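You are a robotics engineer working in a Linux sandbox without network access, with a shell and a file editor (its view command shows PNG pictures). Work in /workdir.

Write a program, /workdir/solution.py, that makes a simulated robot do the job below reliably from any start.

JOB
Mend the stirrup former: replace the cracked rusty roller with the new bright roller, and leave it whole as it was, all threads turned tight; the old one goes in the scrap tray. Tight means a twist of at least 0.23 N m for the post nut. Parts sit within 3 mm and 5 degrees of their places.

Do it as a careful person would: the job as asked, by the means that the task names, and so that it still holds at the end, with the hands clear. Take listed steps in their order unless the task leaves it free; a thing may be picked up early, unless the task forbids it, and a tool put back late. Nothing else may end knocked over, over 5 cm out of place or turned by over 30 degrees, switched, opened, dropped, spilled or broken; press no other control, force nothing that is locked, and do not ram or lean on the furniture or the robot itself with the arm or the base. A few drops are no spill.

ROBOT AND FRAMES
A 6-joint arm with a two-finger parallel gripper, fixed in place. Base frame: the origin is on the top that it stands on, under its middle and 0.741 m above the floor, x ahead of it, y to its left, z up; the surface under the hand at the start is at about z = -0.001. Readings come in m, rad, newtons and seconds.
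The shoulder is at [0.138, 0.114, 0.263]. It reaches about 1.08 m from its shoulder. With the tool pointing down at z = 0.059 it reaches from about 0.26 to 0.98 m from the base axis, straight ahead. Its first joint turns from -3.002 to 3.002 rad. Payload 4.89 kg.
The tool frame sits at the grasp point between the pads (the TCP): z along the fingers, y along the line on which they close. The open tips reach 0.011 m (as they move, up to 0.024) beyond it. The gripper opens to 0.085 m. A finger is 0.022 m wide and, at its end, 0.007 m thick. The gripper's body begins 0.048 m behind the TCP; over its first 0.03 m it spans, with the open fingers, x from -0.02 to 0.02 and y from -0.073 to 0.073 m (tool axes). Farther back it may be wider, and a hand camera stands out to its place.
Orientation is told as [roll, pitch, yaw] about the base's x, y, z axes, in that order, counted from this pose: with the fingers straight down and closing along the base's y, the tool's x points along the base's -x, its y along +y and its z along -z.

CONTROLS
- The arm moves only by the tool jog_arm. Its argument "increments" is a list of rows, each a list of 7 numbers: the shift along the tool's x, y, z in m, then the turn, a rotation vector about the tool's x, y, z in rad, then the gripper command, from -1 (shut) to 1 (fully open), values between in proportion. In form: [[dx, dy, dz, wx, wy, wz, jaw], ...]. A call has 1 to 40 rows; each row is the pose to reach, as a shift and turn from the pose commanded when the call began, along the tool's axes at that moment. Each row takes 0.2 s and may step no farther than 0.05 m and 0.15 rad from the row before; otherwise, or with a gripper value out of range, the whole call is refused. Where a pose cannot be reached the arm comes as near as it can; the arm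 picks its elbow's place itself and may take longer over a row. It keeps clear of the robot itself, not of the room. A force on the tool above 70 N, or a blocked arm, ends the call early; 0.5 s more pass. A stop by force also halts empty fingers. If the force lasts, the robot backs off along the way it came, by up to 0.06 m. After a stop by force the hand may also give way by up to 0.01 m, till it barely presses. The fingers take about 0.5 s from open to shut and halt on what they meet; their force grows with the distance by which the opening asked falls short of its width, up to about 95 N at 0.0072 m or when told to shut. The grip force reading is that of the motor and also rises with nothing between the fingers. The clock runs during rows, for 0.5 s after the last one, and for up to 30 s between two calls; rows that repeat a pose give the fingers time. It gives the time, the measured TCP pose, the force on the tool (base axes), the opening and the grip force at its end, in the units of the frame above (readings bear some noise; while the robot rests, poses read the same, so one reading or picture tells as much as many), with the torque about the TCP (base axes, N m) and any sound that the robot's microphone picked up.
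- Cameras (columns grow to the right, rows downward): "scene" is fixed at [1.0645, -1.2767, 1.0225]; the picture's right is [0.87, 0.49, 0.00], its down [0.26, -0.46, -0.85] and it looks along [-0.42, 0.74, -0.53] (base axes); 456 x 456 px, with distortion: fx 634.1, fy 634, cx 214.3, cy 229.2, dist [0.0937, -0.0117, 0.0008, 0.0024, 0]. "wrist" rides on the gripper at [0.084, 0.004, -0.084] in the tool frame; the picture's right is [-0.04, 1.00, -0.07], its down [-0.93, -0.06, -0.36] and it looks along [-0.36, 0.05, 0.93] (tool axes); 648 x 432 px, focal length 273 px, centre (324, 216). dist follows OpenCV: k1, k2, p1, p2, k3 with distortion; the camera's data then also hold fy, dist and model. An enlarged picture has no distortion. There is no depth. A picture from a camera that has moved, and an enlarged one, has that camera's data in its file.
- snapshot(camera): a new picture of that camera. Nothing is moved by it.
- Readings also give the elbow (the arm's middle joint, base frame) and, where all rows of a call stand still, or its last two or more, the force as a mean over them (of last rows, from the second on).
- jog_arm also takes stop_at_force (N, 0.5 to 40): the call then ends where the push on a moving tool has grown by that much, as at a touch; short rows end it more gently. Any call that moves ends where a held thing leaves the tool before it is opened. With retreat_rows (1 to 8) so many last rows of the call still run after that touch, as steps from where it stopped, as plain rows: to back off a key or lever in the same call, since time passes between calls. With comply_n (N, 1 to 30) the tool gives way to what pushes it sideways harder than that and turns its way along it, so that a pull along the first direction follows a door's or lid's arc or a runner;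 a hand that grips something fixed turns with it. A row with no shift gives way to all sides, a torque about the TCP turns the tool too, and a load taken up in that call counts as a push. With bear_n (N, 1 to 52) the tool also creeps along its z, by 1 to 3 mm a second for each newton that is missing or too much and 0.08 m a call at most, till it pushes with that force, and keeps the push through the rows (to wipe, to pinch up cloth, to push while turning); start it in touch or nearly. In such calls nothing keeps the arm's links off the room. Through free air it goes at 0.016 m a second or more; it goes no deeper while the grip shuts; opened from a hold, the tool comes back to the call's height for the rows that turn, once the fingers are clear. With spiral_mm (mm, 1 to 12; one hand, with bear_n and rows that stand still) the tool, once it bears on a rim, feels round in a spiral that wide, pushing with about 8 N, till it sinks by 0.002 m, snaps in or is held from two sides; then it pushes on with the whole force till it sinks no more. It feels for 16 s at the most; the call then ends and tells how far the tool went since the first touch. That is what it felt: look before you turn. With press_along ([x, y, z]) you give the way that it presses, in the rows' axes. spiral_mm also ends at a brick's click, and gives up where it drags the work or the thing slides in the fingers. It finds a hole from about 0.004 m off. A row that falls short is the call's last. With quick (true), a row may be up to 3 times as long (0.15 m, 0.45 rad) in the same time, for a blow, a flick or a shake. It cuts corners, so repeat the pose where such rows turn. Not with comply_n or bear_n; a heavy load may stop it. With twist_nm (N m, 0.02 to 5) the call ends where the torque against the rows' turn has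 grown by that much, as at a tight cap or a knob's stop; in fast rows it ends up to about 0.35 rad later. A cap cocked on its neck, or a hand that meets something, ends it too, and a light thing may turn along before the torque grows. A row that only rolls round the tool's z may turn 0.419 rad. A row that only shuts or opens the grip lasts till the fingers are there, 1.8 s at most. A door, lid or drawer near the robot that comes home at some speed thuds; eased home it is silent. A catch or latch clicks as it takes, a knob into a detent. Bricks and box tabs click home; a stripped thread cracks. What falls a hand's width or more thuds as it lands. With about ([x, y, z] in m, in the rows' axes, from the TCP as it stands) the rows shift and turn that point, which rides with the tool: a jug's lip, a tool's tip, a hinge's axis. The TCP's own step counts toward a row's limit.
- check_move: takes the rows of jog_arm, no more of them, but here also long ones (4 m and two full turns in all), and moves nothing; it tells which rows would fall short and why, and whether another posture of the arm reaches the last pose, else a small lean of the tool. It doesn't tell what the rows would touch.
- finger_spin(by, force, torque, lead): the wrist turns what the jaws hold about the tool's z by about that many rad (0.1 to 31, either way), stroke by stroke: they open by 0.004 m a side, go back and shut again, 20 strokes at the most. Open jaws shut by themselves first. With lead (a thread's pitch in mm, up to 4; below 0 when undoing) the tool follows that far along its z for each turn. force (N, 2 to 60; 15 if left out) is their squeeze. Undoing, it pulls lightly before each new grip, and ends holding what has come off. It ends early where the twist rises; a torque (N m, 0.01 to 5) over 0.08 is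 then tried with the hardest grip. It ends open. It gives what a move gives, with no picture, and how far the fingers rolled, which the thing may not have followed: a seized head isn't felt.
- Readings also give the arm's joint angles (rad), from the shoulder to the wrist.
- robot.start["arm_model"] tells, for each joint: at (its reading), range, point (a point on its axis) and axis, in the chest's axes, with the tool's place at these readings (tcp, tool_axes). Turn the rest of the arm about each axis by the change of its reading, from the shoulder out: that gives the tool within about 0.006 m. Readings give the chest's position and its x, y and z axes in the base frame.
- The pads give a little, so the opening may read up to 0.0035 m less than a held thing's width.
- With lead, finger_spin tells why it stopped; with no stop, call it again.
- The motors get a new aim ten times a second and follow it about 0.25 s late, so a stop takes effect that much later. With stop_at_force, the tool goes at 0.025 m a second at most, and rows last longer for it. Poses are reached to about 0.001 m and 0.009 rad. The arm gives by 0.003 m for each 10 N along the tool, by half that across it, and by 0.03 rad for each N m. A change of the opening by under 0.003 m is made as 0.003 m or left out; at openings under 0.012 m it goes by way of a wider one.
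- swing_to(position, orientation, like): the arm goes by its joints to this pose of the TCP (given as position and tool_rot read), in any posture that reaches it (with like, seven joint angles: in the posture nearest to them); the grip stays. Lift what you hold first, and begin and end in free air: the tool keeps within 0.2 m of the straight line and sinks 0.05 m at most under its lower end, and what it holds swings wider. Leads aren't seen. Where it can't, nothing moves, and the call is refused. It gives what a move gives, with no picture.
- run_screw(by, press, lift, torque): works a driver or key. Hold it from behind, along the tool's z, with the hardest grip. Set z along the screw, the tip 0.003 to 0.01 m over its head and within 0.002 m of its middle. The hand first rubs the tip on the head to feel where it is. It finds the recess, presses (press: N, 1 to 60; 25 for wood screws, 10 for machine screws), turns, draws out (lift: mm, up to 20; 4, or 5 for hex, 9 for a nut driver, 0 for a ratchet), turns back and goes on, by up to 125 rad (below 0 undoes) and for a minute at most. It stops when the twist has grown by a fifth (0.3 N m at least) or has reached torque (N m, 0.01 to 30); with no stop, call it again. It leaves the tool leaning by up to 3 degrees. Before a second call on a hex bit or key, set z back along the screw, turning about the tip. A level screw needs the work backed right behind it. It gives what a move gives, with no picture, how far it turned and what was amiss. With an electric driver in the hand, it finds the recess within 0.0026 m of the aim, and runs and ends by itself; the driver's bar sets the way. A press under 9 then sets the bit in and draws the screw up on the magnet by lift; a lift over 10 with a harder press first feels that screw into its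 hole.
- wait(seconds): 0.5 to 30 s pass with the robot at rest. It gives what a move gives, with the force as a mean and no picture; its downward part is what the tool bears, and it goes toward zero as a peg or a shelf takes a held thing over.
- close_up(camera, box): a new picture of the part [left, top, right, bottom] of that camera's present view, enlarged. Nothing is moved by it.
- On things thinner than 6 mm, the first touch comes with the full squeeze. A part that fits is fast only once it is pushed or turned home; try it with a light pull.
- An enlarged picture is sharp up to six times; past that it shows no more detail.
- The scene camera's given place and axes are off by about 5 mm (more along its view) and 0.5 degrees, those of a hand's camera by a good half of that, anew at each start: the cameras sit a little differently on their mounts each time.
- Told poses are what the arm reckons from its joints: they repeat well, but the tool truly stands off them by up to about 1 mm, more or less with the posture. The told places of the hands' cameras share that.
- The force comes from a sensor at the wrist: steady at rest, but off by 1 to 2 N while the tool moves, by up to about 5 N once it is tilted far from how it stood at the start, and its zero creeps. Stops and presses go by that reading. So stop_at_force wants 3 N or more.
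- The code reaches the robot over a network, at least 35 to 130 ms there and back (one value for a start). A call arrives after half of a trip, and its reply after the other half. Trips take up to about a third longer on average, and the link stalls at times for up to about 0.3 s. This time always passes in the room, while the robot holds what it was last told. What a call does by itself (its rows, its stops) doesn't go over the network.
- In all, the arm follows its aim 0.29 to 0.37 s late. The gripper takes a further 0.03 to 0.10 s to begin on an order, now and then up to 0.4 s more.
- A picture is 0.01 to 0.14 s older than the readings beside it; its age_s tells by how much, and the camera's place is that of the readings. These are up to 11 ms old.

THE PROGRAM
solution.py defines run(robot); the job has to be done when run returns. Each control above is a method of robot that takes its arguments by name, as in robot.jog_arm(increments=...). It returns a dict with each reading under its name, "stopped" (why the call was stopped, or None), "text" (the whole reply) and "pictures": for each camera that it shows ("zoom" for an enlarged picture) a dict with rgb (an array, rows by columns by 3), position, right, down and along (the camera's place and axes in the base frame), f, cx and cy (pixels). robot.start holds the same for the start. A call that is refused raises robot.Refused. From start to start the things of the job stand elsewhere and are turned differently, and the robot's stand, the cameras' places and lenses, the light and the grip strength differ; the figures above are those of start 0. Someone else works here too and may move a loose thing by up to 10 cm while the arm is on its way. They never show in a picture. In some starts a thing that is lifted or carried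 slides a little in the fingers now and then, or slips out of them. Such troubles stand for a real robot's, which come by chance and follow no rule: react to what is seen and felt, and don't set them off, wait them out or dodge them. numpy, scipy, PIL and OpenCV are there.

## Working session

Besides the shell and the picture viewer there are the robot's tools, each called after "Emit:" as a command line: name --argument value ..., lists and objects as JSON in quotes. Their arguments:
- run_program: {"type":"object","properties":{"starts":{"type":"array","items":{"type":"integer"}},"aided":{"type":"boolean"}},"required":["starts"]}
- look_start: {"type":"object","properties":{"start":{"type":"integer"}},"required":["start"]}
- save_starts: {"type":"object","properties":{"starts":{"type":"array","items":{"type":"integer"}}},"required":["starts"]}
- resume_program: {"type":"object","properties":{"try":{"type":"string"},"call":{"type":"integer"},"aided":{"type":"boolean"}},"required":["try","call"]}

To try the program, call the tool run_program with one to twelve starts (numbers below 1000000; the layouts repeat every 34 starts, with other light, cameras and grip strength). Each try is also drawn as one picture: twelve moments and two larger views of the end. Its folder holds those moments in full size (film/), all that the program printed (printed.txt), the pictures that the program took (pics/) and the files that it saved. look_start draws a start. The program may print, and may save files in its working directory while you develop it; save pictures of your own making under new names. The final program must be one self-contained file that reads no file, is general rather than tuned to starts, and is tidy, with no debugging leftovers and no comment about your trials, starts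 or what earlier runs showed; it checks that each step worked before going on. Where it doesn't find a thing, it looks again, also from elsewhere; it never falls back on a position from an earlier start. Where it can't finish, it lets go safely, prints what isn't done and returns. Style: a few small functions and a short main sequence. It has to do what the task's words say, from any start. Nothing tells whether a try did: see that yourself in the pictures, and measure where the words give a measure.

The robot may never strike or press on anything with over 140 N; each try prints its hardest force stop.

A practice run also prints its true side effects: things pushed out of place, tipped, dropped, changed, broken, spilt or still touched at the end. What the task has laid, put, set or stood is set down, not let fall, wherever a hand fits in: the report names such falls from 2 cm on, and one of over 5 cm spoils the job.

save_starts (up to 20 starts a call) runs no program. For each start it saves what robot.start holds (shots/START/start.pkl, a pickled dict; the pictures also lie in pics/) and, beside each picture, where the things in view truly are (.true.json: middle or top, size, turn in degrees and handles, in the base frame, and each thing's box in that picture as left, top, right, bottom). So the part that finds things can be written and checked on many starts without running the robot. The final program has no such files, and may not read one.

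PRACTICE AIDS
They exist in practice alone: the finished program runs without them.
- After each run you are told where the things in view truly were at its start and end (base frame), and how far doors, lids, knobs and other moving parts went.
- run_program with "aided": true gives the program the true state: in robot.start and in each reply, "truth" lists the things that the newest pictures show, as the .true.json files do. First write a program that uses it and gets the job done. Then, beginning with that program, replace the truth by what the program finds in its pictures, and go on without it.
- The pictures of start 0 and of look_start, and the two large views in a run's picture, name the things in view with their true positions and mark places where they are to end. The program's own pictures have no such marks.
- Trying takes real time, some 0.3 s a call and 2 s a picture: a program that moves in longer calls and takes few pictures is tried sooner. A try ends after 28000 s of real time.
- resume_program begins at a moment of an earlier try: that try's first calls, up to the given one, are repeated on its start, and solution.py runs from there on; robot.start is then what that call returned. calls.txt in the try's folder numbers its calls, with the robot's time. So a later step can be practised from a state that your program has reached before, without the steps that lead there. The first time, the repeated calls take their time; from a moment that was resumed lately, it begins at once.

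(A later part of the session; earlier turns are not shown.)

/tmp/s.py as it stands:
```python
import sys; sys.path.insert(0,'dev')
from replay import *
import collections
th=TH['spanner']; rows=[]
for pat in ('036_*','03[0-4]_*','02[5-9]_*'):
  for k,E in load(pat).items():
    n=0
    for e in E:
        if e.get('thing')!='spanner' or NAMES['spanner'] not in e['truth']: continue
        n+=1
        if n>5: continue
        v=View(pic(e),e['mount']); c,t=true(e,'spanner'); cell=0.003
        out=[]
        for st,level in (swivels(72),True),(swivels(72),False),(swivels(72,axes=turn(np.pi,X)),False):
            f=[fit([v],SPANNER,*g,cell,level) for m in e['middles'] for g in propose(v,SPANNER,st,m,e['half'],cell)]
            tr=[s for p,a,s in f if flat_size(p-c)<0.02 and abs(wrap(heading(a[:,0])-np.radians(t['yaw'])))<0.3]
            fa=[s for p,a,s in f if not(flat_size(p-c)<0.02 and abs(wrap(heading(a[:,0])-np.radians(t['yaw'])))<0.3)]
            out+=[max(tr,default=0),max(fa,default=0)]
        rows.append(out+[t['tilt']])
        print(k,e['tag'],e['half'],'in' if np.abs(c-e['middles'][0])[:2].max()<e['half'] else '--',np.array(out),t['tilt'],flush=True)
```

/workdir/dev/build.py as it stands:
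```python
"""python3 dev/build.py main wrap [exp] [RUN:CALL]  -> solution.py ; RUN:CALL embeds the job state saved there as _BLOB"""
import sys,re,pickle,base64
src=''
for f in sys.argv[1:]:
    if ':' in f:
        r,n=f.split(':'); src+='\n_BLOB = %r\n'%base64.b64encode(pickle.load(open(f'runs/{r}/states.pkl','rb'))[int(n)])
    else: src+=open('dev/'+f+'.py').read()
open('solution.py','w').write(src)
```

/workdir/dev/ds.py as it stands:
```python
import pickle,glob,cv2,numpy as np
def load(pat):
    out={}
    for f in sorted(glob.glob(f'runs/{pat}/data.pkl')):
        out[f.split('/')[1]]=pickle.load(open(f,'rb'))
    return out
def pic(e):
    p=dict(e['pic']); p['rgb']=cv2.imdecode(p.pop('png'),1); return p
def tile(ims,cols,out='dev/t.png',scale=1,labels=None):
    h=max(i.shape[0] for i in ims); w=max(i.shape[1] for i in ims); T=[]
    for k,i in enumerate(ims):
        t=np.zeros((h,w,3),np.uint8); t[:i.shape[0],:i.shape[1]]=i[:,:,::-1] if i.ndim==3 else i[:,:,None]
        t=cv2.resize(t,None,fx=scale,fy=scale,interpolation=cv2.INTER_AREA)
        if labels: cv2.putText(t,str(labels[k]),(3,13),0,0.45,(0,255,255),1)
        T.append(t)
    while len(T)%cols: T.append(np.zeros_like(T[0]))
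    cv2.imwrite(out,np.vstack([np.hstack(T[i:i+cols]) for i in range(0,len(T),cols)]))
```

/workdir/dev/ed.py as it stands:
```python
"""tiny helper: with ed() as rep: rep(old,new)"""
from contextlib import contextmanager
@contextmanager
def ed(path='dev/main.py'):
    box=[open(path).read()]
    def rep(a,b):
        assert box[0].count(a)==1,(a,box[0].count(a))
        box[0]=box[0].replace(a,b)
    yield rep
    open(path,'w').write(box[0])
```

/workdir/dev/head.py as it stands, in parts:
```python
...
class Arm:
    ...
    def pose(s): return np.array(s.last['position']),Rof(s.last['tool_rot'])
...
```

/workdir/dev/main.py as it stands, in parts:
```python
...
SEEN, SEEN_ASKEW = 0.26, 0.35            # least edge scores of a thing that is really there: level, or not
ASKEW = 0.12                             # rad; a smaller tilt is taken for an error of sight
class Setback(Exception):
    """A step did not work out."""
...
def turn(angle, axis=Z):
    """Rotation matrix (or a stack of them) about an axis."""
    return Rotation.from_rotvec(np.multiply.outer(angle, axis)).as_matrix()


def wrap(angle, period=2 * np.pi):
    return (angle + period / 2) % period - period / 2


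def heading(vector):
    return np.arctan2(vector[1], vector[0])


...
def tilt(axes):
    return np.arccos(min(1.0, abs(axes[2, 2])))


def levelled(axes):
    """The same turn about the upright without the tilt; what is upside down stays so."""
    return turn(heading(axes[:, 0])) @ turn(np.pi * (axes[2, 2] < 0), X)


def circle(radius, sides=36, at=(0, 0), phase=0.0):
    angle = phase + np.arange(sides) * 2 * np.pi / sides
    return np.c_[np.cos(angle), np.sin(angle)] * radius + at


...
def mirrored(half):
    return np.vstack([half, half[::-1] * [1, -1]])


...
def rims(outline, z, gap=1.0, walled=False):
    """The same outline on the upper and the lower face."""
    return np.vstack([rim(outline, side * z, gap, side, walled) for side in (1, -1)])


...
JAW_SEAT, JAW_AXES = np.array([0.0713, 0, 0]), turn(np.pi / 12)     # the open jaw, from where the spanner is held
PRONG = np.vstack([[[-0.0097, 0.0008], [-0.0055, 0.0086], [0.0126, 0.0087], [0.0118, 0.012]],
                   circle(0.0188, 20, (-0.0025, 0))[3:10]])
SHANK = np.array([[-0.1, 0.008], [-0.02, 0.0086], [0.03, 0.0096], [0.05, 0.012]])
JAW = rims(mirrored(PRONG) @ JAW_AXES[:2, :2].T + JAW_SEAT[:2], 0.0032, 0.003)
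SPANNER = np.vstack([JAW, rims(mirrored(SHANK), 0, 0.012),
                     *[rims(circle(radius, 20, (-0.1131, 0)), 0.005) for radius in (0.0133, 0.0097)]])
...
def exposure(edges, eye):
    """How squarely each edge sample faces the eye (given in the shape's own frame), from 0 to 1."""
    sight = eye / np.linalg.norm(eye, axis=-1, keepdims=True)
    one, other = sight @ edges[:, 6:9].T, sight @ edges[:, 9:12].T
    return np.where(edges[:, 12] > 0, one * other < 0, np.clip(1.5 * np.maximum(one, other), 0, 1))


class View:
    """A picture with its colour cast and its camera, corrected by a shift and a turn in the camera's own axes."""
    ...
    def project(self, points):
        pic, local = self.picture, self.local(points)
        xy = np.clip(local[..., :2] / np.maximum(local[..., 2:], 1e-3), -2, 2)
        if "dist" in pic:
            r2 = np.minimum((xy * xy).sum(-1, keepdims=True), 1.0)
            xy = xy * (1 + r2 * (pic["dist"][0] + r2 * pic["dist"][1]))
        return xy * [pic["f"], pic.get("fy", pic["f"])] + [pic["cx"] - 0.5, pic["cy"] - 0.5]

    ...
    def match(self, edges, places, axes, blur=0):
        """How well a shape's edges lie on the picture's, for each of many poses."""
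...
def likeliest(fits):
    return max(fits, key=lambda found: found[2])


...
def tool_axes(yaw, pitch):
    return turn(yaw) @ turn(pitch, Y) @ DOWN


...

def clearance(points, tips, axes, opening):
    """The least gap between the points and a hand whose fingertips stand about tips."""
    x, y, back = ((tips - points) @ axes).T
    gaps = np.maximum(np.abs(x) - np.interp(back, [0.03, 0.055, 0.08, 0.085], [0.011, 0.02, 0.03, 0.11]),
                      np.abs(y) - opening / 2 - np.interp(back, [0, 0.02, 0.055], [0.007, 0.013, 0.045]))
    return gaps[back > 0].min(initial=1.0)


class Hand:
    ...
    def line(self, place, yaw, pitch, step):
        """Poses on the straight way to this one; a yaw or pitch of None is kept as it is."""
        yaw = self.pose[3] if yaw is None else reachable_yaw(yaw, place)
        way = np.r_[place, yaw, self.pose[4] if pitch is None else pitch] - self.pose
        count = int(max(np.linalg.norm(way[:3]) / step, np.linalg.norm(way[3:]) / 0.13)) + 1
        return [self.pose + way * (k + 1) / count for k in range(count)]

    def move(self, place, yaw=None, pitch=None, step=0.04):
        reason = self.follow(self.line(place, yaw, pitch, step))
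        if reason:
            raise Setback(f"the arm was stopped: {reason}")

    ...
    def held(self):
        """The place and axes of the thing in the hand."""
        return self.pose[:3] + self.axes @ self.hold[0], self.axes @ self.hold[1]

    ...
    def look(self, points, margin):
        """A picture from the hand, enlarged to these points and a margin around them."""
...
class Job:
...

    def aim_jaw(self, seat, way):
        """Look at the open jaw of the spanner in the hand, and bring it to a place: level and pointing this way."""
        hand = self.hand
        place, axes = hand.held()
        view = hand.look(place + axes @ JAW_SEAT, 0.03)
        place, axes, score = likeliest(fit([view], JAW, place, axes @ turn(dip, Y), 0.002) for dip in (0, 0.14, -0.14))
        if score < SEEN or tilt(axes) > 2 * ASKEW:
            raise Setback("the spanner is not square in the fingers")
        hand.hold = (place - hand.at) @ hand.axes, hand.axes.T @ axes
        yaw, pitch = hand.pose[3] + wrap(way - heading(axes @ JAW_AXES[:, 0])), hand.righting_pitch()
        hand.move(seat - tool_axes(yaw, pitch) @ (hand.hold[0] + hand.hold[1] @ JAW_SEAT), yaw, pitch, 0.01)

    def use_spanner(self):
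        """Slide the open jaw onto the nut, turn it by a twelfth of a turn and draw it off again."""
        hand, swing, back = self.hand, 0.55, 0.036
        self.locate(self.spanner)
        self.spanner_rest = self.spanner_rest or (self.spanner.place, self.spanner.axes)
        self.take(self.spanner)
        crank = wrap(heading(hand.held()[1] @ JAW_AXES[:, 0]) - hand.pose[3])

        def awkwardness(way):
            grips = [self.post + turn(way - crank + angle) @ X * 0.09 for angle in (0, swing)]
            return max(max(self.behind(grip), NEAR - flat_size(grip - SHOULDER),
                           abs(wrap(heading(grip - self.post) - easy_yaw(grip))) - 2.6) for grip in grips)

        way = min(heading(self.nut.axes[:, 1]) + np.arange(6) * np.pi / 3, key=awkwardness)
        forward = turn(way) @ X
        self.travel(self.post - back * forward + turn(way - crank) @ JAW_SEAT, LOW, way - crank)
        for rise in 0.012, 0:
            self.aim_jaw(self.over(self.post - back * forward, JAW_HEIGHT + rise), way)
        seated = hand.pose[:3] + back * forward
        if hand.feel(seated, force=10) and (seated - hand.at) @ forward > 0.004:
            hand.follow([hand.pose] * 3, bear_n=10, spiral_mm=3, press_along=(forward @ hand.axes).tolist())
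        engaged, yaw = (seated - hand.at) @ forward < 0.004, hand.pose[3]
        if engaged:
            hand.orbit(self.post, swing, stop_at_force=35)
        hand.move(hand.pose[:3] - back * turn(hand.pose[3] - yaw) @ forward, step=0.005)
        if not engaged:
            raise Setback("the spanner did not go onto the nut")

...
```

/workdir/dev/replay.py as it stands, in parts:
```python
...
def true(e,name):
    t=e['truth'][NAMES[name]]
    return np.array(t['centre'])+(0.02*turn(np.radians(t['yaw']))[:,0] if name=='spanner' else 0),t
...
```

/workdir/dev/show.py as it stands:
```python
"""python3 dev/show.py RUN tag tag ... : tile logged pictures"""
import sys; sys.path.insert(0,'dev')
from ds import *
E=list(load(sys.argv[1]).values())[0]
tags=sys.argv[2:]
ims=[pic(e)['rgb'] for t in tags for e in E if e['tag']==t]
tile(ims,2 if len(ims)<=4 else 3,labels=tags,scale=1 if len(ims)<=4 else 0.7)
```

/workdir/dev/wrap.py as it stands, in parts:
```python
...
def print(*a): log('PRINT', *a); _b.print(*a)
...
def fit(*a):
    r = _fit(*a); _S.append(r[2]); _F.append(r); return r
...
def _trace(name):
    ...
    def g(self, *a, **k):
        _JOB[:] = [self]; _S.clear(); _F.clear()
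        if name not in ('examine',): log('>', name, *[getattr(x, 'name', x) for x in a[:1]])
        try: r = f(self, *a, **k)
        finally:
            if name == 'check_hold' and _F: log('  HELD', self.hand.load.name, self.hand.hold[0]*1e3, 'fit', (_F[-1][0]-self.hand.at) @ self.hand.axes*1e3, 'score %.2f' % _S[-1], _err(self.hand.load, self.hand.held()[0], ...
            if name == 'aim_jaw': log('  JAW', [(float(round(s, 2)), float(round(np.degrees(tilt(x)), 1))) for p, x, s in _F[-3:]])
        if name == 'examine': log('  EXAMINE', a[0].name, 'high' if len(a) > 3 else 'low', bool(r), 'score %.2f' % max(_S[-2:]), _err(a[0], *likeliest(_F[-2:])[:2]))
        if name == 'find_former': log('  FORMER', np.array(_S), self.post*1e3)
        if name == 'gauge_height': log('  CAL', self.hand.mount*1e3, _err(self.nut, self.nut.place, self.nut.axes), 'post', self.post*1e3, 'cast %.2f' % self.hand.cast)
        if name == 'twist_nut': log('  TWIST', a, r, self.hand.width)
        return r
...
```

```bash
cd /workdir && python3 dev/show.py 037_start25 61 100 139 178; grep -E "(GLIMPSE|EXAMINE) spanner|PRINT" runs/037_start25/log.txt | cut -c1-150 | head -40
```

```text
  GLIMPSE spanner half 0.1 [0.39 0.27 0.21] [0.35 0.24 0.24] 2 err [-1.9   1.51 -8.34] tilt 2.7 (true 7) warm 0.09 0.7s
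  GLIMPSE spanner half 0.025 [0.45 0.24 0.24] [0.36 0.26 0.21] 1 err [ 0.05 -1.64  3.9 ] tilt 4.8 (true 7) warm 0.13 0.5s
  EXAMINE spanner high True score 0.44 err [-0.52  0.12  0.23] tilt 7.0 (true 7)
  GLIMPSE spanner half 0.025 [0.49 0.31 0.23] [0.43 0.28 0.27] 1 err [-0.5  -1.16  0.87] tilt 5.8 (true 7) warm 0.09 0.5s
  EXAMINE spanner low True score 0.46 err [-0.37 -0.45 -1.  ] tilt 6.9 (true 7)
  GLIMPSE spanner half 0.025 [0.44 0.29 0.24] [0.4  0.27 0.23] 1 err [-0.2  -1.46  1.97] tilt 5.2 (true 7) warm 0.09 0.6s
  EXAMINE spanner low True score 0.41 err [-0.16 -0.52 -1.69] tilt 7.2 (true 7)
PRINT used
  GLIMPSE spanner half 0.025 [0.42 0.24 0.23] [0.41 0.28 0.26] 1 err [-0.5  -1.6   1.78] tilt 5.1 (true 7) warm 0.09 0.6s
  EXAMINE spanner low True score 0.40 err [-0.63 -0.19 -1.14] tilt 6.2 (true 7)
  GLIMPSE spanner half 0.025 [0.46 0.44 0.3 ] [0.43 0.32 0.28] 1 err [-0.11 -1.52  2.53] tilt 4.6 (true 7) warm 0.09 0.6s
  EXAMINE spanner low True score 0.42 err [-0.52  0.38 -0.95] tilt 6.0 (true 7)
PRINT Setback: the spanner did not go onto the nut.
  GLIMPSE spanner half 0.025 [0.4  0.3  0.26] [0.41 0.28 0.25] 2 err [-0.21 -1.11 -2.68] tilt 8.2 (true 7) warm 0.08 0.6s
  EXAMINE spanner low True score 0.40 err [-0.29 -0.64 -2.82] tilt 8.2 (true 7)
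  GLIMPSE spanner half 0.025 [0.49 0.29 0.19] [0.45 0.29 0.22] 1 err [-0.08 -0.92 -0.4 ] tilt 9.9 (true 9) warm 0.08 0.6s
  EXAMINE spanner low True score 0.44 err [-0.51 -0.12 -1.24] tilt 9.7 (true 9)
PRINT Setback: the spanner did not go onto the nut.
  GLIMPSE spanner half 0.025 [0.49 0.27 0.23] [0.44 0.39 0.28] 2 err [-0.57 -0.9  -0.25] tilt 7.8 (true 9) warm 0.09 0.6s
  EXAMINE spanner low True score 0.46 err [-0.53  0.13 -1.56] tilt 9.4 (true 9)
  GLIMPSE spanner half 0.025 [0.43 0.28 0.26] [0.4  0.25 0.24] 1 err [-0.45 -1.76  2.06] tilt 5.0 (true 7) warm 0.09 0.6s
  EXAMINE spanner low True score 0.42 err [-0.51 -0.33 -1.1 ] tilt 6.2 (true 7)
PRINT Setback: the spanner did not go onto the nut.
```

View /workdir/dev/t.png

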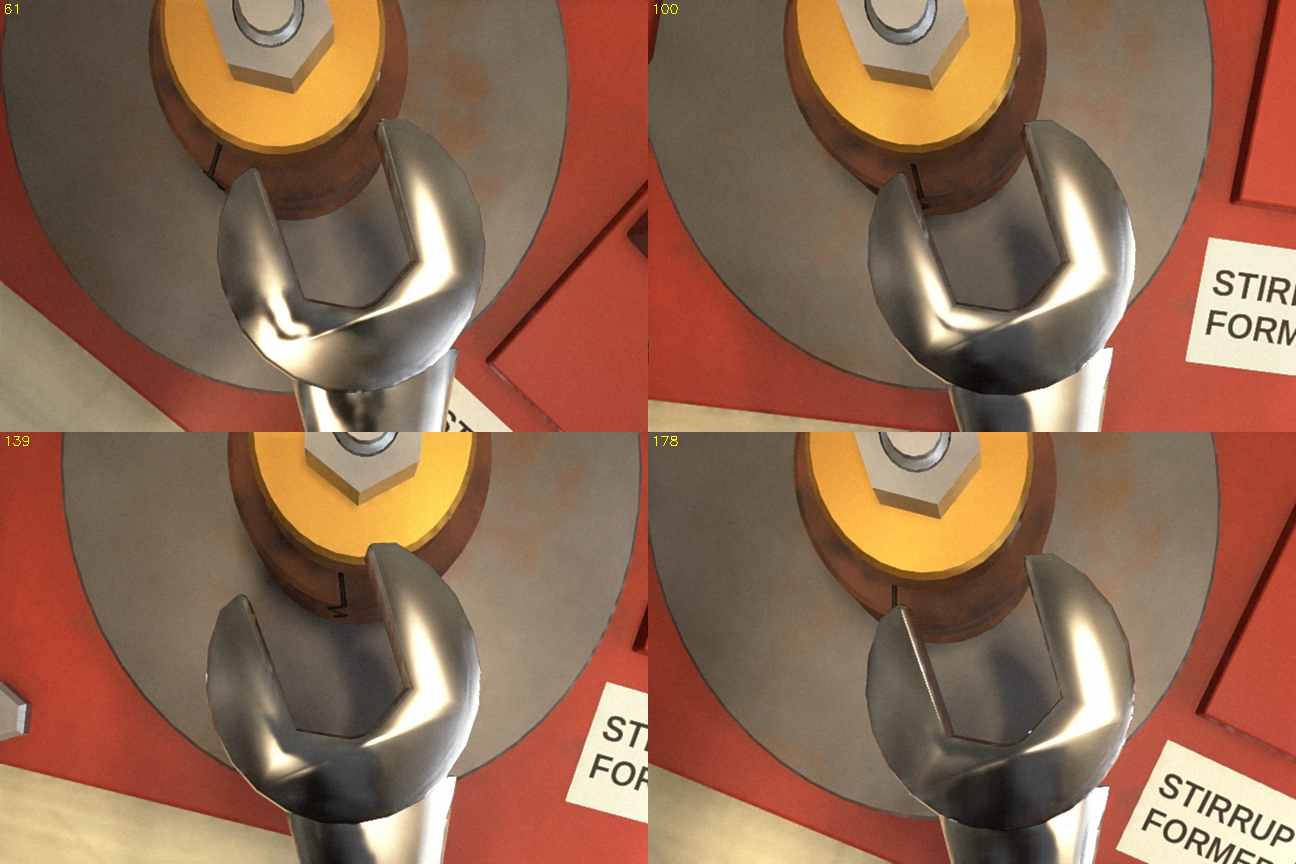

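```bash
cd /workdir && cat > /tmp/o.py <<'EOF'
import sys; sys.path.insert(0,'dev')
from replay import *
ims=[]
for k,tag in ('036_start109','47'),('031_start6','81'),('026_start20','76'):
    E=list(load(k).values())[0]; e=[e for e in E if e['tag']==tag][0]
    v=View(pic(e),e['mount']); c,t=true(e,'spanner')
    p,a,s=fit([v],SPANNER,c,turn(np.radians(t['yaw'])),0.002)
    print(k,s,(p-c)@a*1e3,np.degrees(heading(a[:,0]))-t['yaw'],np.degrees(tilt(a)),(v.eye-p)@a)
    S=6000; xs=np.arange(-0.135,0.095,1/S); ys=np.arange(0.03,-0.03,-1/S)
    pts=p+xs[None,:,None]*a[:,0]+ys[:,None,None]*a[:,1]+0.002*a[:,2]
    im=cv2.remap(v.rgb,v.project(pts).astype(np.float32),None,cv2.INTER_CUBIC)
    eye=(v.eye-p)@a; ed=SPANNER[exposure(SPANNER,eye)>0]; q=eye+(ed[:,:3]-eye)*((0.002-eye[2])/(ed[:,2:3]-eye[2]))
    for x,y,_ in q: cv2.circle(im,(int((x+0.135)*S),int((0.03-y)*S)),2,(255,0,0),-1)
    cv2.line(im,(0,180),(1400,180),(0,255,0),1)
    ims.append(im)
cv2.imwrite('dev/t.png',np.vstack(ims)[...,::-1])
EOF
python3 /tmp/o.py
```

```text
036_start109 0.5114466479960912 [ 1.06 -2.1   2.84] 0.1753327176012931 4.041210692853158 [ 0.03 -0.14  0.25]
031_start6 0.4856980051819723 [ 1.49 -1.13  3.92] -0.3944607699126692 2.2271019734628257 [ 0.09 -0.09  0.24]
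026_start20 0.4703562538612316 [ 2.8  -1.6   6.25] 0.2757788087000961 2.728423752700417 [ 0.11 -0.07  0.24]
```

View /workdir/dev/t.png

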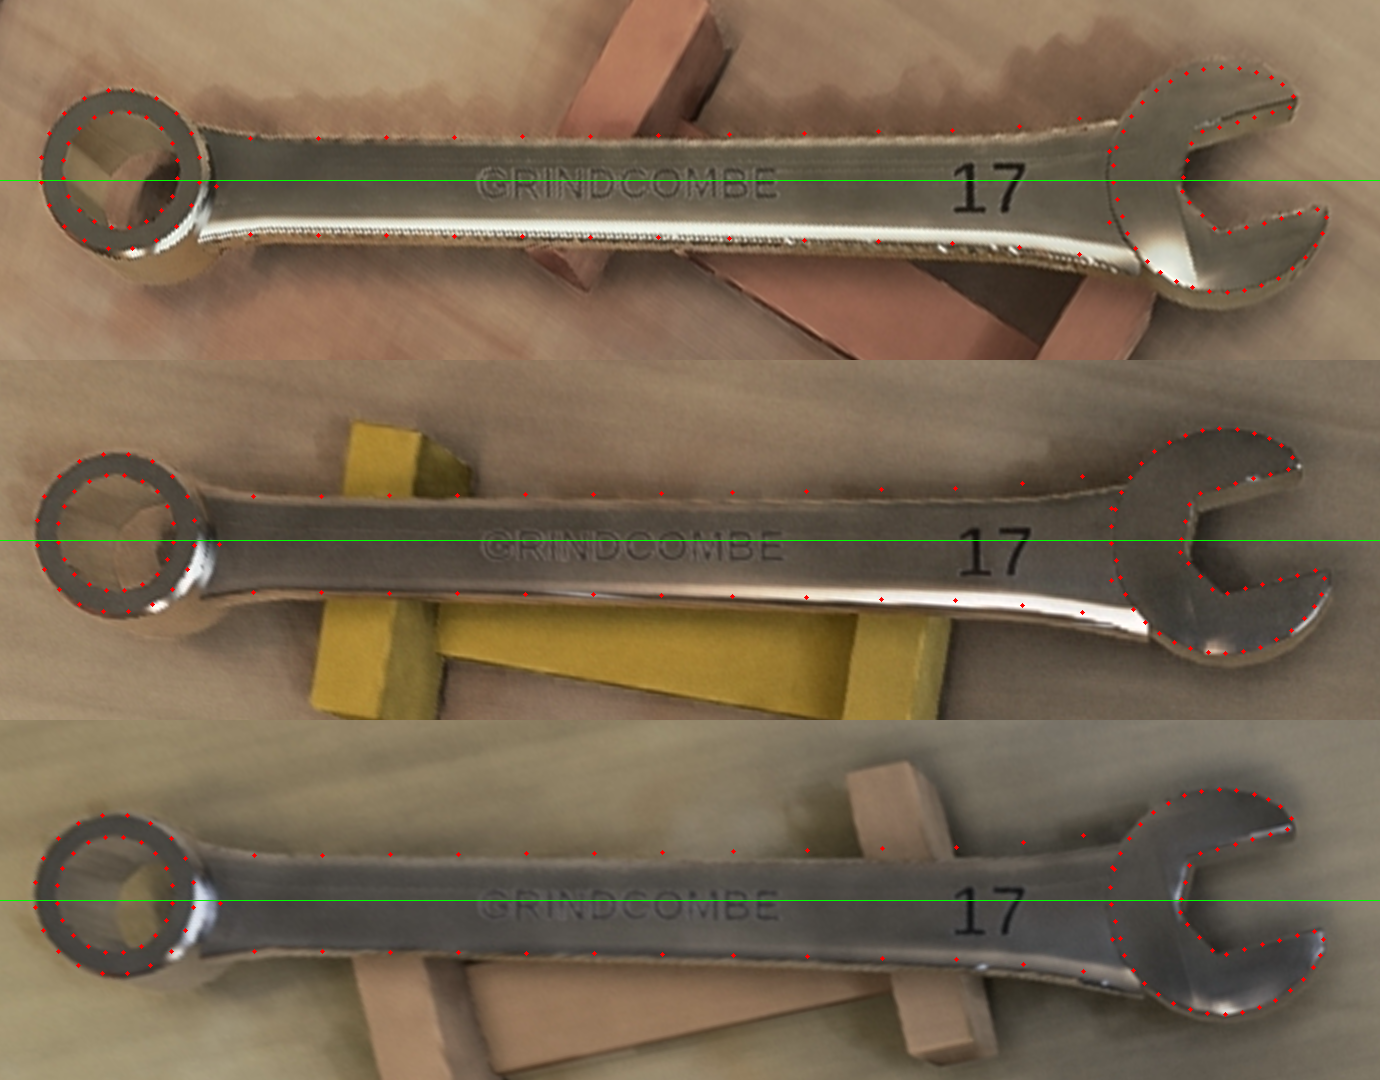

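```bash
cd /workdir && cat > /tmp/e.py <<'EOF'
import sys; sys.path.insert(0,'dev')
from ed import ed
with ed() as rep:
    rep("JAW_SEAT, JAW_AXES = np.array([0.0713, 0, 0]), turn(np.pi / 12)     #","JAW_SEAT, JAW_AXES = np.array([0.0713, 0.0032, 0]), turn(0.28)      #")
    rep("SHANK = np.array([[-0.1, 0.008], [-0.02, 0.0086], [0.03, 0.0096], [0.05, 0.012]])","SHANK = np.array([[-0.1, 0.0084], [-0.02, 0.0088], [0.03, 0.0098], [0.05, 0.0125]])")
    rep('''SPANNER = np.vstack([JAW, rims(mirrored(SHANK), 0, 0.012),
                     *[rims(circle(radius, 20, (-0.1131, 0)), 0.005) for radius in (0.0133, 0.0097)]])''',
'''SPANNER = np.vstack([JAW, rims(mirrored(SHANK), 0, 0.008), rims(circle(0.0133, 20, (-0.1131, 0)), 0.005),
                     rims(circle(0.0102, 6, (-0.1131, 0), np.pi / 6), 0.005, 0.004)])''')
EOF
python3 /tmp/e.py; python3 /tmp/o.py; sed -i "s/for pat in ('036_\*',/for pat in ('03[67]_*',/; s/if n>5: continue/if n>4: continue/; s/(swivels(72),True),//" /tmp/s.py; timeout 550 python3 /tmp/s.py | cut -c1-100
```

```text
036_start109 0.4681040884395262 [ 1.28 -3.9   2.08] -0.5464859192896441 4.285188402797166 [ 0.03 -0.14  0.25]
031_start6 0.4796312548346666 [ 1.48 -2.87  3.99] -1.3067808286837632 1.5159767342459267 [ 0.09 -0.08  0.24]
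026_start20 0.4528390850146353 [ 2.72 -3.21  6.04] -0.7409983123674806 2.1285374035983327 [ 0.11 -0.06  0.24]
036_start109 40 0.1 in [0.41 0.27 0.35 0.23] 2
036_start109 42 0.025 in [0.49 0.28 0.41 0.24] 2
036_start109 47 0.025 in [0.47 0.   0.4  0.23] 2
036_start109 73 0.025 in [0.47 0.25 0.41 0.25] 2
036_start132 40 0.1 in [0.48 0.31 0.38 0.29] 5
036_start132 42 0.025 in [0.41 0.24 0.42 0.24] 5
036_start132 47 0.025 in [0.42 0.24 0.42 0.19] 5
036_start132 57 0.025 in [0.44 0.28 0.42 0.24] 5
036_start25 40 0.1 in [0.37 0.26 0.34 0.29] 7
036_start25 42 0.025 in [0.42 0.25 0.   0.29] 7
036_start25 47 0.025 in [0.42 0.23 0.38 0.24] 7
036_start25 73 0.025 in [0.37 0.25 0.37 0.  ] 7
036_start26 40 0.1 in [0.33 0.28 0.34 0.25] 2
036_start26 42 0.025 in [0.52 0.18 0.43 0.15] 2
036_start26 47 0.025 in [0.42 0.18 0.34 0.2 ] 2
036_start26 74 0.025 in [0.37 0.21 0.34 0.2 ] 2
037_start109 40 0.1 in [0.42 0.24 0.36 0.3 ] 2
037_start109 42 0.025 -- [0.   0.2  0.   0.26] 2
037_start109 44 0.1 -- [0.   0.25 0.   0.27] 2
037_start109 46 0.1 -- [0.   0.21 0.   0.21] 2
037_start25 40 0.1 in [0.36 0.27 0.35 0.3 ] 7
037_start25 42 0.025 in [0.41 0.26 0.3  0.26] 7
037_start25 47 0.025 in [0.43 0.25 0.38 0.25] 7
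037_start25 74 0.025 in [0.42 0.25 0.39 0.23] 7
031_start6 74 0.1 in [0.42 0.26 0.35 0.27] 2
031_start6 76 0.025 in [0.56 0.27 0.46 0.2 ] 2
031_start6 81 0.025 in [0.48 0.22 0.39 0.23] 2
031_start6 108 0.025 in [0.48 0.22 0.39 0.24] 2
025_start2 69 0.1 in [0.46 0.29 0.36 0.3 ] 2
025_start2 71 0.025 in [0.51 0.24 0.42 0.24] 2
025_start2 76 0.025 in [0.48 0.28 0.4  0.29] 2
025_start2 90 0.025 -- [0.   0.27 0.   0.23] 176
026_start20 69 0.1 in [0.44 0.3  0.36 0.29] 2
026_start20 71 0.025 in [0.52 0.23 0.44 0.25] 2
026_start20 76 0.025 in [0.45 0.23 0.38 0.24] 2
026_start20 102 0.025 in [0.47 0.23 0.38 0.23] 2
026_start42 69 0.1 in [0.45 0.28 0.32 0.27] 2
026_start42 71 0.025 in [0.55 0.24 0.45 0.24] 2
026_start42 76 0.025 in [0.47 0.24 0.37 0.25] 2
026_start42 102 0.025 in [0.49 0.23 0.39 0.25] 2
```

View /workdir/dev/t.png

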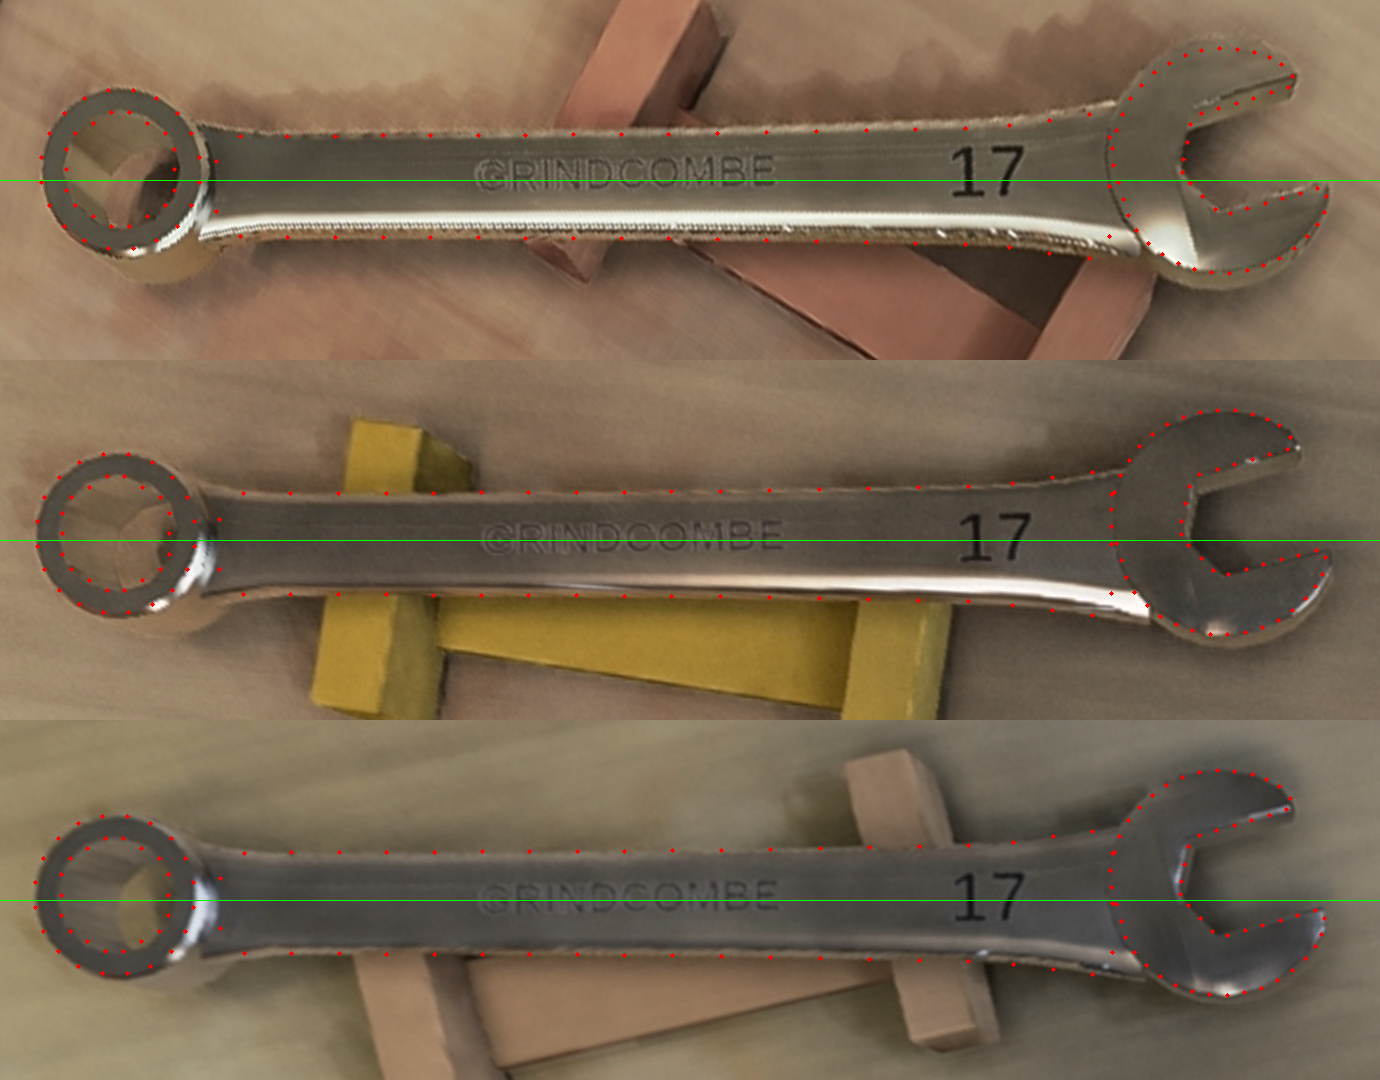

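```bash
cd /workdir && cat > /tmp/opt.py <<'EOF'
import sys; sys.path.insert(0,'dev')
from replay import *
from scipy.optimize import minimize
pairs=[]
for pat in ('036_*','031_start6','025_start2','026_*'):
  for k,E in load(pat).items():
    n=0
    for e,f in zip(E,E[1:]):
        if e.get('thing')=='spanner' and e['half']<0.05 and 'thing' not in f and n<2:
            n+=1; vs=[View(pic(x),e['mount']) for x in (e,f)]; c,t=true(e,'spanner')
            p,a,s=likeliest(fit(vs,SPANNER,c,turn(np.radians(t['yaw']-1))@turn(d,Y),0.002) for d in(0,0.1,-0.1))
            pairs.append([vs,p,a,k,t['tilt']])
def model(q):
    rx,rr,rb,rz,hr,hc,s0,s1,s2,s3,sz,jz=q*1e-3
    P=np.vstack([[[-0.0097, 0.0008], [-0.0055, 0.0086], [0.0126, 0.0087], [0.0118, 0.012]],circle(hr,20,(hc,0))[3:10]])
    J=rims(mirrored(P)@JAW_AXES[:2,:2].T+JAW_SEAT[:2],jz,0.003)
    return np.vstack([J,rims(mirrored(np.array([[-0.1,s0],[-0.02,s1],[0.03,s2],[0.05,s3]])),sz,0.008),rims(circle(rr,20,(rx,0)),rz),rims(circle(rb,6,(rx,0),np.pi/6),rz,0.004)])
q=np.array([-113.1,13.3,10.2,5,18.8,-2.5,8.4,8.8,9.8,12.5,0,3.2])
sc=lambda m:np.mean([v.match(m,p[None],a[None])[0] for vs,p,a,*_ in pairs for v in vs])
for it in range(5):
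    for rep_ in range(2):
      for i in range(len(q)):
        c=[q+d*np.eye(len(q))[i] for d in(0,-.2,.2,-.5,.5,-1,1,-2,2)]; q=max(c,key=lambda x:sc(model(x)))
    m=model(q); S=[]
    for P in pairs:
        p,a,s=fit(P[0],m,P[1],P[2],0.0007); P[1:3]=p,a; S.append(s)
    print(q,'%.3f'%sc(m),np.array(S),flush=True)
print([(P[3][4:],P[4],round(float(np.degrees(tilt(P[2]))),1)) for P in pairs])
EOF
timeout 560 python3 /tmp/opt.py
```

```text
[-113.1   13.3   10.6    5.    19.    -2.5    8.2    9.     9.8   12.5   -0.2    3.2] 0.437 [0.41 0.43 0.47 0.41 0.41 0.36 0.34 0.33 0.39 0.47 0.45 0.45 0.42 0.44 0.45 0.45]
[-113.1   13.3   10.6    5.    19.2   -2.3    8.2    9.    10.    12.5   -0.2    3. ] 0.441 [0.4  0.42 0.48 0.42 0.4  0.35 0.36 0.34 0.42 0.48 0.45 0.45 0.43 0.44 0.46 0.46]
[-113.1   13.3   10.6    5.    19.2   -2.3    8.2    9.    10.    12.5   -0.2    3. ] 0.441 [0.4  0.42 0.48 0.42 0.4  0.35 0.36 0.34 0.42 0.47 0.45 0.45 0.43 0.44 0.46 0.46]
[-113.1   13.3   10.6    5.    19.2   -2.3    8.2    9.    10.    12.5    0.     3. ] 0.441 [0.4  0.43 0.48 0.41 0.4  0.35 0.35 0.34 0.42 0.48 0.45 0.46 0.43 0.44 0.46 0.46]
[-113.1   13.3   10.6    5.    19.2   -2.3    8.2    9.    10.    12.5    0.     3. ] 0.441 [0.4  0.43 0.48 0.42 0.4  0.35 0.35 0.34 0.42 0.48 0.45 0.45 0.43 0.44 0.46 0.46]
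[('start109', 2, 1.2), ('start109', 2, 0.4), ('start132', 5, 7.3), ('start132', 5, 5.0), ('start25', 7, 7.0), ('start25', 7, 6.2), ('start26', 2, 1.3), ('start26', 2, 2.8), ('start6', 2, 1.8), ('start6', 2, 0.6), ('start2', 2, 1.5), ('start2', 2, 0.6), ('start20', 2, 2.2), ('start20', 2, 2.9), ('start42', 2, 2.2), ('start42', 2, 0.1)]
```

```bash
cd /workdir && python3 dev/jaw.py "03[67]_*" | grep -oP "score \S+ seat in hand \[.*?\]" > /tmp/a.txt; cat > /tmp/e.py <<'EOF'
import sys; sys.path.insert(0,'dev')
from ed import ed
with ed() as rep:
    rep("[[-0.1, 0.0084], [-0.02, 0.0088], [0.03, 0.0098], [0.05, 0.0125]]","[[-0.1, 0.0082], [-0.02, 0.009], [0.03, 0.01], [0.05, 0.0125]]")
    rep("circle(0.0102, 6,","circle(0.0106, 6,")
    rep("circle(0.0188, 20, (-0.0025, 0))","circle(0.0192, 20, (-0.0023, 0))")
    src=open('dev/main.py').read()
    old=src[src.index('    def aim_jaw('):src.index('    def use_spanner(')]
    rep(old,'''    def aim_jaw(self, goal, way):
        """Look where the held spanner's open jaw is, and bring it to a place: level, and pointing this way."""
        hand = self.hand
        grip, axes = hand.held()
        view = hand.look(grip + axes @ JAW_SEAT, 0.03)
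        place, axes, score = likeliest(fit([view], JAW, grip + rise * Z, levelled(axes) @ turn(flip, X), 0.002, True)
                                       for flip, rise in product((0, np.pi), (0, 0.006, -0.006)))
        seat = (place + axes @ JAW_SEAT - hand.at) @ hand.axes
        out, _, down = seat - hand.hold[0] * Z
        yaw, pitch = hand.pose[3] + wrap(way - jaw_angle(axes) - hand.pose[3]), np.arctan2(down, out)
        if score < SEEN or abs(pitch) > 2 * ASKEW:
            raise Setback("the spanner is not square in the fingers")
        hand.move(goal - tool_axes(yaw, pitch) @ seat, yaw, pitch, 0.01)

''')
    rep('''        crank = wrap(heading(hand.held()[1] @ JAW_AXES[:, 0]) - hand.pose[3])
''','''        crank = jaw_angle(self.spanner.axes)
''')
    rep('''def clearance(''','''def jaw_angle(axes):
    """From the hand's yaw to the way that a held spanner's jaw points, by the face that is up."""
    return np.pi + np.copysign(heading(JAW_AXES[:, 0]), axes[2, 2])


def clearance(''')
with ed('dev/wrap.py') as rep:
    rep("[(float(round(s, 2)), float(round(np.degrees(tilt(x)), 1))) for p, x, s in _F[-3:]]","np.array([s for p, x, s in _F[-6:]]), np.array([(self.hand.at-p)[2]*1e3 for p, x, s in _F[-6:]])")
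EOF
python3 /tmp/e.py; python3 dev/jaw.py "03[67]_*" | grep -oP "score \S+ seat in hand \[.*?\]" > /tmp/b.txt; paste /tmp/a.txt /tmp/b.txt; awk 'length>120' dev/main.py
```

```text
score 0.56 seat in hand [71.7 -3.4 14. ]	score 0.52 seat in hand [71.2 -3.5 15.7]
score 0.60 seat in hand [72.4 -3.5 12.6]	score 0.55 seat in hand [71.9 -3.5 14.4]
score 0.60 seat in hand [72.7 -3.1 13.2]	score 0.56 seat in hand [72.3 -3.1 15.1]
score 0.57 seat in hand [71.5 -3.6 15.4]	score 0.58 seat in hand [71.7 -3.5 14.8]
score 0.53 seat in hand [71.5 -3.6 14.5]	score 0.51 seat in hand [71.6 -3.3 14.4]
score 0.59 seat in hand [72.1 -3.6 14. ]	score 0.57 seat in hand [71.5 -3.7 16. ]
score 0.37 seat in hand [102.   -3.3  19.6]	score 0.40 seat in hand [102.2  -3.3  21.6]
score 0.37 seat in hand [101.9  -2.9  19.2]	score 0.40 seat in hand [102.1  -3.1  21.2]
score 0.35 seat in hand [101.9  -3.2  22.1]	score 0.37 seat in hand [101.9  -3.1  22.6]
score 0.40 seat in hand [101.8  -3.   20.5]	score 0.42 seat in hand [102.1  -3.1  22.4]
score 0.55 seat in hand [71.1 -2.8 23.2]	score 0.50 seat in hand [70.7 -2.7 25.2]
score 0.53 seat in hand [72.4 -2.7 19.8]	score 0.52 seat in hand [72.1 -2.6 21.8]
score 0.51 seat in hand [73.2 -3.6 19. ]	score 0.50 seat in hand [72.8 -3.5 21. ]
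score 0.51 seat in hand [71.9 -4.1 19.4]	score 0.48 seat in hand [71.6 -3.9 21.4]
score 0.50 seat in hand [70.6 -2.  17.3]	score 0.48 seat in hand [70.6 -1.9 20.3]
score 0.52 seat in hand [73.3 -2.6 17.1]	score 0.54 seat in hand [73.2 -2.6 18.9]
score 0.50 seat in hand [73.7 -2.7 11.4]	score 0.47 seat in hand [73.  -2.8 13.5]
score 0.55 seat in hand [71.9 -3.4 13. ]	score 0.52 seat in hand [71.3 -3.5 15.1]
score 0.51 seat in hand [71.3 -2.4 20.7]	score 0.47 seat in hand [71.1 -2.4 23. ]
score 0.59 seat in hand [71.5 -4.4 21. ]	score 0.55 seat in hand [71.1 -4.3 23.2]
score 0.57 seat in hand [71.6 -4.  19.5]	score 0.55 seat in hand [71.1 -3.8 21.7]
score 0.56 seat in hand [71.4 -2.3 20.8]	score 0.51 seat in hand [71.  -2.3 22.7]
```

```bash
cd /workdir && python3 - <<'EOF'
import sys; sys.path.insert(0,'dev')
from ed import ed
with ed() as rep:
    rep("circle(0.0192, 20, (-0.0023, 0))","circle(0.0188, 20, (-0.0025, 0))")
EOF
python3 dev/build.py main wrap expF; sed -n '/def aim_jaw/,/the steps/p' dev/main.py
```

```text
    def aim_jaw(self, goal, way):
        """Look where the held spanner's open jaw is, and bring it to a place: level, and pointing this way."""
        hand = self.hand
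        grip, axes = hand.held()
        view = hand.look(grip + axes @ JAW_SEAT, 0.03)
        place, axes, score = likeliest(fit([view], JAW, grip + rise * Z, levelled(axes) @ turn(flip, X), 0.002, True)
                                       for flip, rise in product((0, np.pi), (0, 0.006, -0.006)))
        seat = (place + axes @ JAW_SEAT - hand.at) @ hand.axes
        out, _, down = seat - hand.hold[0] * Z
        yaw, pitch = hand.pose[3] + wrap(way - jaw_angle(axes) - hand.pose[3]), np.arctan2(down, out)
        if score < SEEN or abs(pitch) > 2 * ASKEW:
            raise Setback("the spanner is not square in the fingers")
        hand.move(goal - tool_axes(yaw, pitch) @ seat, yaw, pitch, 0.01)

    def use_spanner(self):
        """Slide the open jaw onto the nut, turn it by a twelfth of a turn and draw it off again."""
        hand, swing, back = self.hand, 0.55, 0.036
        self.locate(self.spanner)
        self.spanner_rest = self.spanner_rest or (self.spanner.place, self.spanner.axes)
        self.take(self.spanner)
        crank = jaw_angle(self.spanner.axes)

        def awkwardness(way):
            grips = [self.post + turn(way - crank + angle) @ X * 0.09 for angle in (0, swing)]
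            return max(max(self.behind(grip), NEAR - flat_size(grip - SHOULDER),
                           abs(wrap(heading(grip - self.post) - easy_yaw(grip))) - 2.6) for grip in grips)

        way = min(heading(self.nut.axes[:, 1]) + np.arange(6) * np.pi / 3, key=awkwardness)
        forward = turn(way) @ X
        self.travel(self.post - back * forward + turn(way - crank) @ JAW_SEAT, LOW, way - crank)
        for rise in 0.012, 0:
            self.aim_jaw(self.over(self.post - back * forward, JAW_HEIGHT + rise), way)
        seated = hand.pose[:3] + back * forward
        if hand.feel(seated, force=10) and (seated - hand.at) @ forward > 0.004:
            hand.follow([hand.pose] * 3, bear_n=10, spiral_mm=3, press_along=(forward @ hand.axes).tolist())
        engaged, yaw = (seated - hand.at) @ forward < 0.004, hand.pose[3]
        if engaged:
            hand.orbit(self.post, swing, stop_at_force=35)
        hand.move(hand.pose[:3] - back * turn(hand.pose[3] - yaw) @ forward, step=0.005)
        if not engaged:
            raise Setback("the spanner did not go onto the nut")

    # ------------------------------------------------------------ the steps
```

Emit:
run_program --starts '[109,25,132,3]' --aided true

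```text
start 109: the program ran to its end; ended at 430 s after 221 calls; force stops 0; side effects: none; picture: runs/038_start109/film.png
truly, at the start (base frame, m): bright roller middle [0.504, -0.19, 0.009], turned 149.0 degrees; brass collar middle [0.421, -0.029, 0.054], turned -48.0 degrees; post nut middle [0.421, -0.029, 0.063], turned -48.0 degrees; cracked rusty roller middle [0.421, -0.029, 0.031], turned -48.0 degrees; mend tray top [0.609, -0.29, -0.003], turned -45.0 degrees; stirrup former lever middle [0.377, 0.054, 0.013], turned to 0.0 degrees (shut 0.0, open 100.0); leaflet middle [0.793, -0.012, 0.126], turned -32.0 degrees
truly, at the end (base frame, m): bright roller middle [0.504, -0.19, 0.009], turned 149.0 degrees; brass collar middle [0.421, -0.029, 0.054], turned -48.0 degrees; post nut middle [0.421, -0.029, 0.064], turned -20.0 degrees; cracked rusty roller middle [0.421, -0.029, 0.031], turned -48.0 degrees; mend tray top [0.609, -0.29, -0.003], turned -45.0 degrees; combination spanner middle [0.645, -0.169, 0.012], turned -16.0 degrees; scrap tray middle [0.609, -0.29, 0.011], turned -45.0 degrees; leaflet middle [0.793, -0.012, 0.126], turned -32.0 degrees; stirrup former lever middle [0.377, 0.054, 0.013], turned to 0.0 degrees (shut 0.0, open 100.0)
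truly, parts that move: stirrup former lever turns from 0 (shut) to 100 (open) degrees: 0 at the start, 0 to 0 on the way, 0 at the end
Setback: the spanner slipped out of the fingers.
used
Setback: the spanner did not go onto the nut.
Setback: the spanner did not go onto the nut.
used

start 25: the program ran to its end; ended at 216 s after 116 calls; force stops 0; side effects: none; picture: runs/038_start25/film.png
truly, at the start (base frame, m): bright roller middle [0.42, -0.306, 0.008], turned -103.0 degrees; brass collar middle [0.416, -0.062, 0.052], turned -44.0 degrees; post nut middle [0.416, -0.062, 0.062], turned -44.0 degrees; cracked rusty roller middle [0.416, -0.062, 0.029], turned -44.0 degrees; mend tray top [0.613, -0.314, -0.004], turned -112.0 degrees
truly, at the end (base frame, m): bright roller middle [0.42, -0.306, 0.008], turned -103.0 degrees; brass collar middle [0.416, -0.062, 0.052], turned -44.0 degrees; post nut middle [0.416, -0.062, 0.062], turned 14.0 degrees; cracked rusty roller middle [0.416, -0.062, 0.029], turned -44.0 degrees; mend tray top [0.613, -0.314, -0.004], turned -112.0 degrees; combination spanner middle [0.683, -0.172, 0.007], turned -14.0 degrees; leaflet middle [0.781, -0.043, 0.124], turned -30.0 degrees; scrap tray middle [0.613, -0.314, 0.009], turned -112.0 degrees; stirrup former lever middle [0.367, 0.017, 0.011], turned to 0.0 degrees (shut 0.0, open 100.0)
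truly, parts that move: stirrup former lever turns from 0 (shut) to 100 (open) degrees: 0 at the start, 0 to 0 on the way, 0 at the end
used
used

start 132: the program ran to its end; ended at 420 s after 281 calls; force stops 0; side effects: none; picture: runs/038_start132/film.png
truly, at the start (base frame, m): bright roller middle [0.576, -0.121, 0.014], turned 53.0 degrees; brass collar middle [0.45, 0.007, 0.059], turned -38.0 degrees; post nut middle [0.45, 0.007, 0.068], turned -38.0 degrees; cracked rusty roller middle [0.45, 0.007, 0.036], turned -38.0 degrees; mend tray top [0.612, -0.247, 0.002], turned 141.0 degrees; scrap tray middle [0.612, -0.247, 0.016], turned 141.0 degrees; stirrup former lever middle [0.392, 0.081, 0.018], turned to 0.0 degrees (shut 0.0, open 100.0); combination spanner middle [0.718, -0.125, 0.012], turned -68.0 degrees
truly, at the end (base frame, m): bright roller middle [0.576, -0.121, 0.014], turned 53.0 degrees; mend tray top [0.612, -0.247, 0.002], turned 141.0 degrees; combination spanner middle [0.717, -0.126, 0.012], turned -69.0 degrees; scrap tray middle [0.612, -0.247, 0.016], turned 141.0 degrees; leaflet middle [0.816, 0.084, 0.131], turned -29.0 degrees; stirrup former lever middle [0.392, 0.081, 0.018], turned to 0.0 degrees (shut 0.0, open 100.0)
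truly, parts that move: stirrup former lever turns from 0 (shut) to 100 (open) degrees: 0 at the start, 0 to 0 on the way, 0 at the end
Setback: the spanner was not found.
Setback: the fingers did not get down beside the spanner.
Setback: the spanner was not found.
used

start 3: the program ran to its end; ended at 290 s after 156 calls; force stops 0; side effects: none; picture: runs/038_start3/film.png
truly, at the start (base frame, m): bright roller middle [0.429, -0.415, 0.011], turned -117.0 degrees; brass collar middle [0.363, -0.589, 0.055], turned 95.0 degrees; post nut middle [0.363, -0.589, 0.065], turned 95.0 degrees; cracked rusty roller middle [0.363, -0.589, 0.032], turned 95.0 degrees; mend tray top [0.421, -0.234, -0.001], turned 94.0 degrees; scrap tray middle [0.421, -0.234, 0.012], turned 94.0 degrees
truly, at the end (base frame, m): bright roller middle [0.429, -0.415, 0.011], turned -117.0 degrees; brass collar middle [0.363, -0.589, 0.055], turned 95.0 degrees; post nut middle [0.363, -0.589, 0.065], turned 130.0 degrees; cracked rusty roller middle [0.363, -0.589, 0.032], turned 95.0 degrees; mend tray top [0.421, -0.234, -0.001], turned 94.0 degrees; combination spanner middle [0.257, -0.363, 0.014], turned 125.0 degrees; leaflet middle [0.05, -0.455, 0.127], turned 98.0 degrees; scrap tray middle [0.421, -0.234, 0.012], turned 94.0 degrees; stirrup former lever middle [0.348, -0.682, 0.014], turned to 0.0 degrees (shut 0.0, open 100.0)
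truly, parts that move: stirrup former lever turns from 0 (shut) to 100 (open) degrees: 0 at the start, 0 to 0 on the way, 0 at the end
used
Setback: the spanner did not go onto the nut.
used
```

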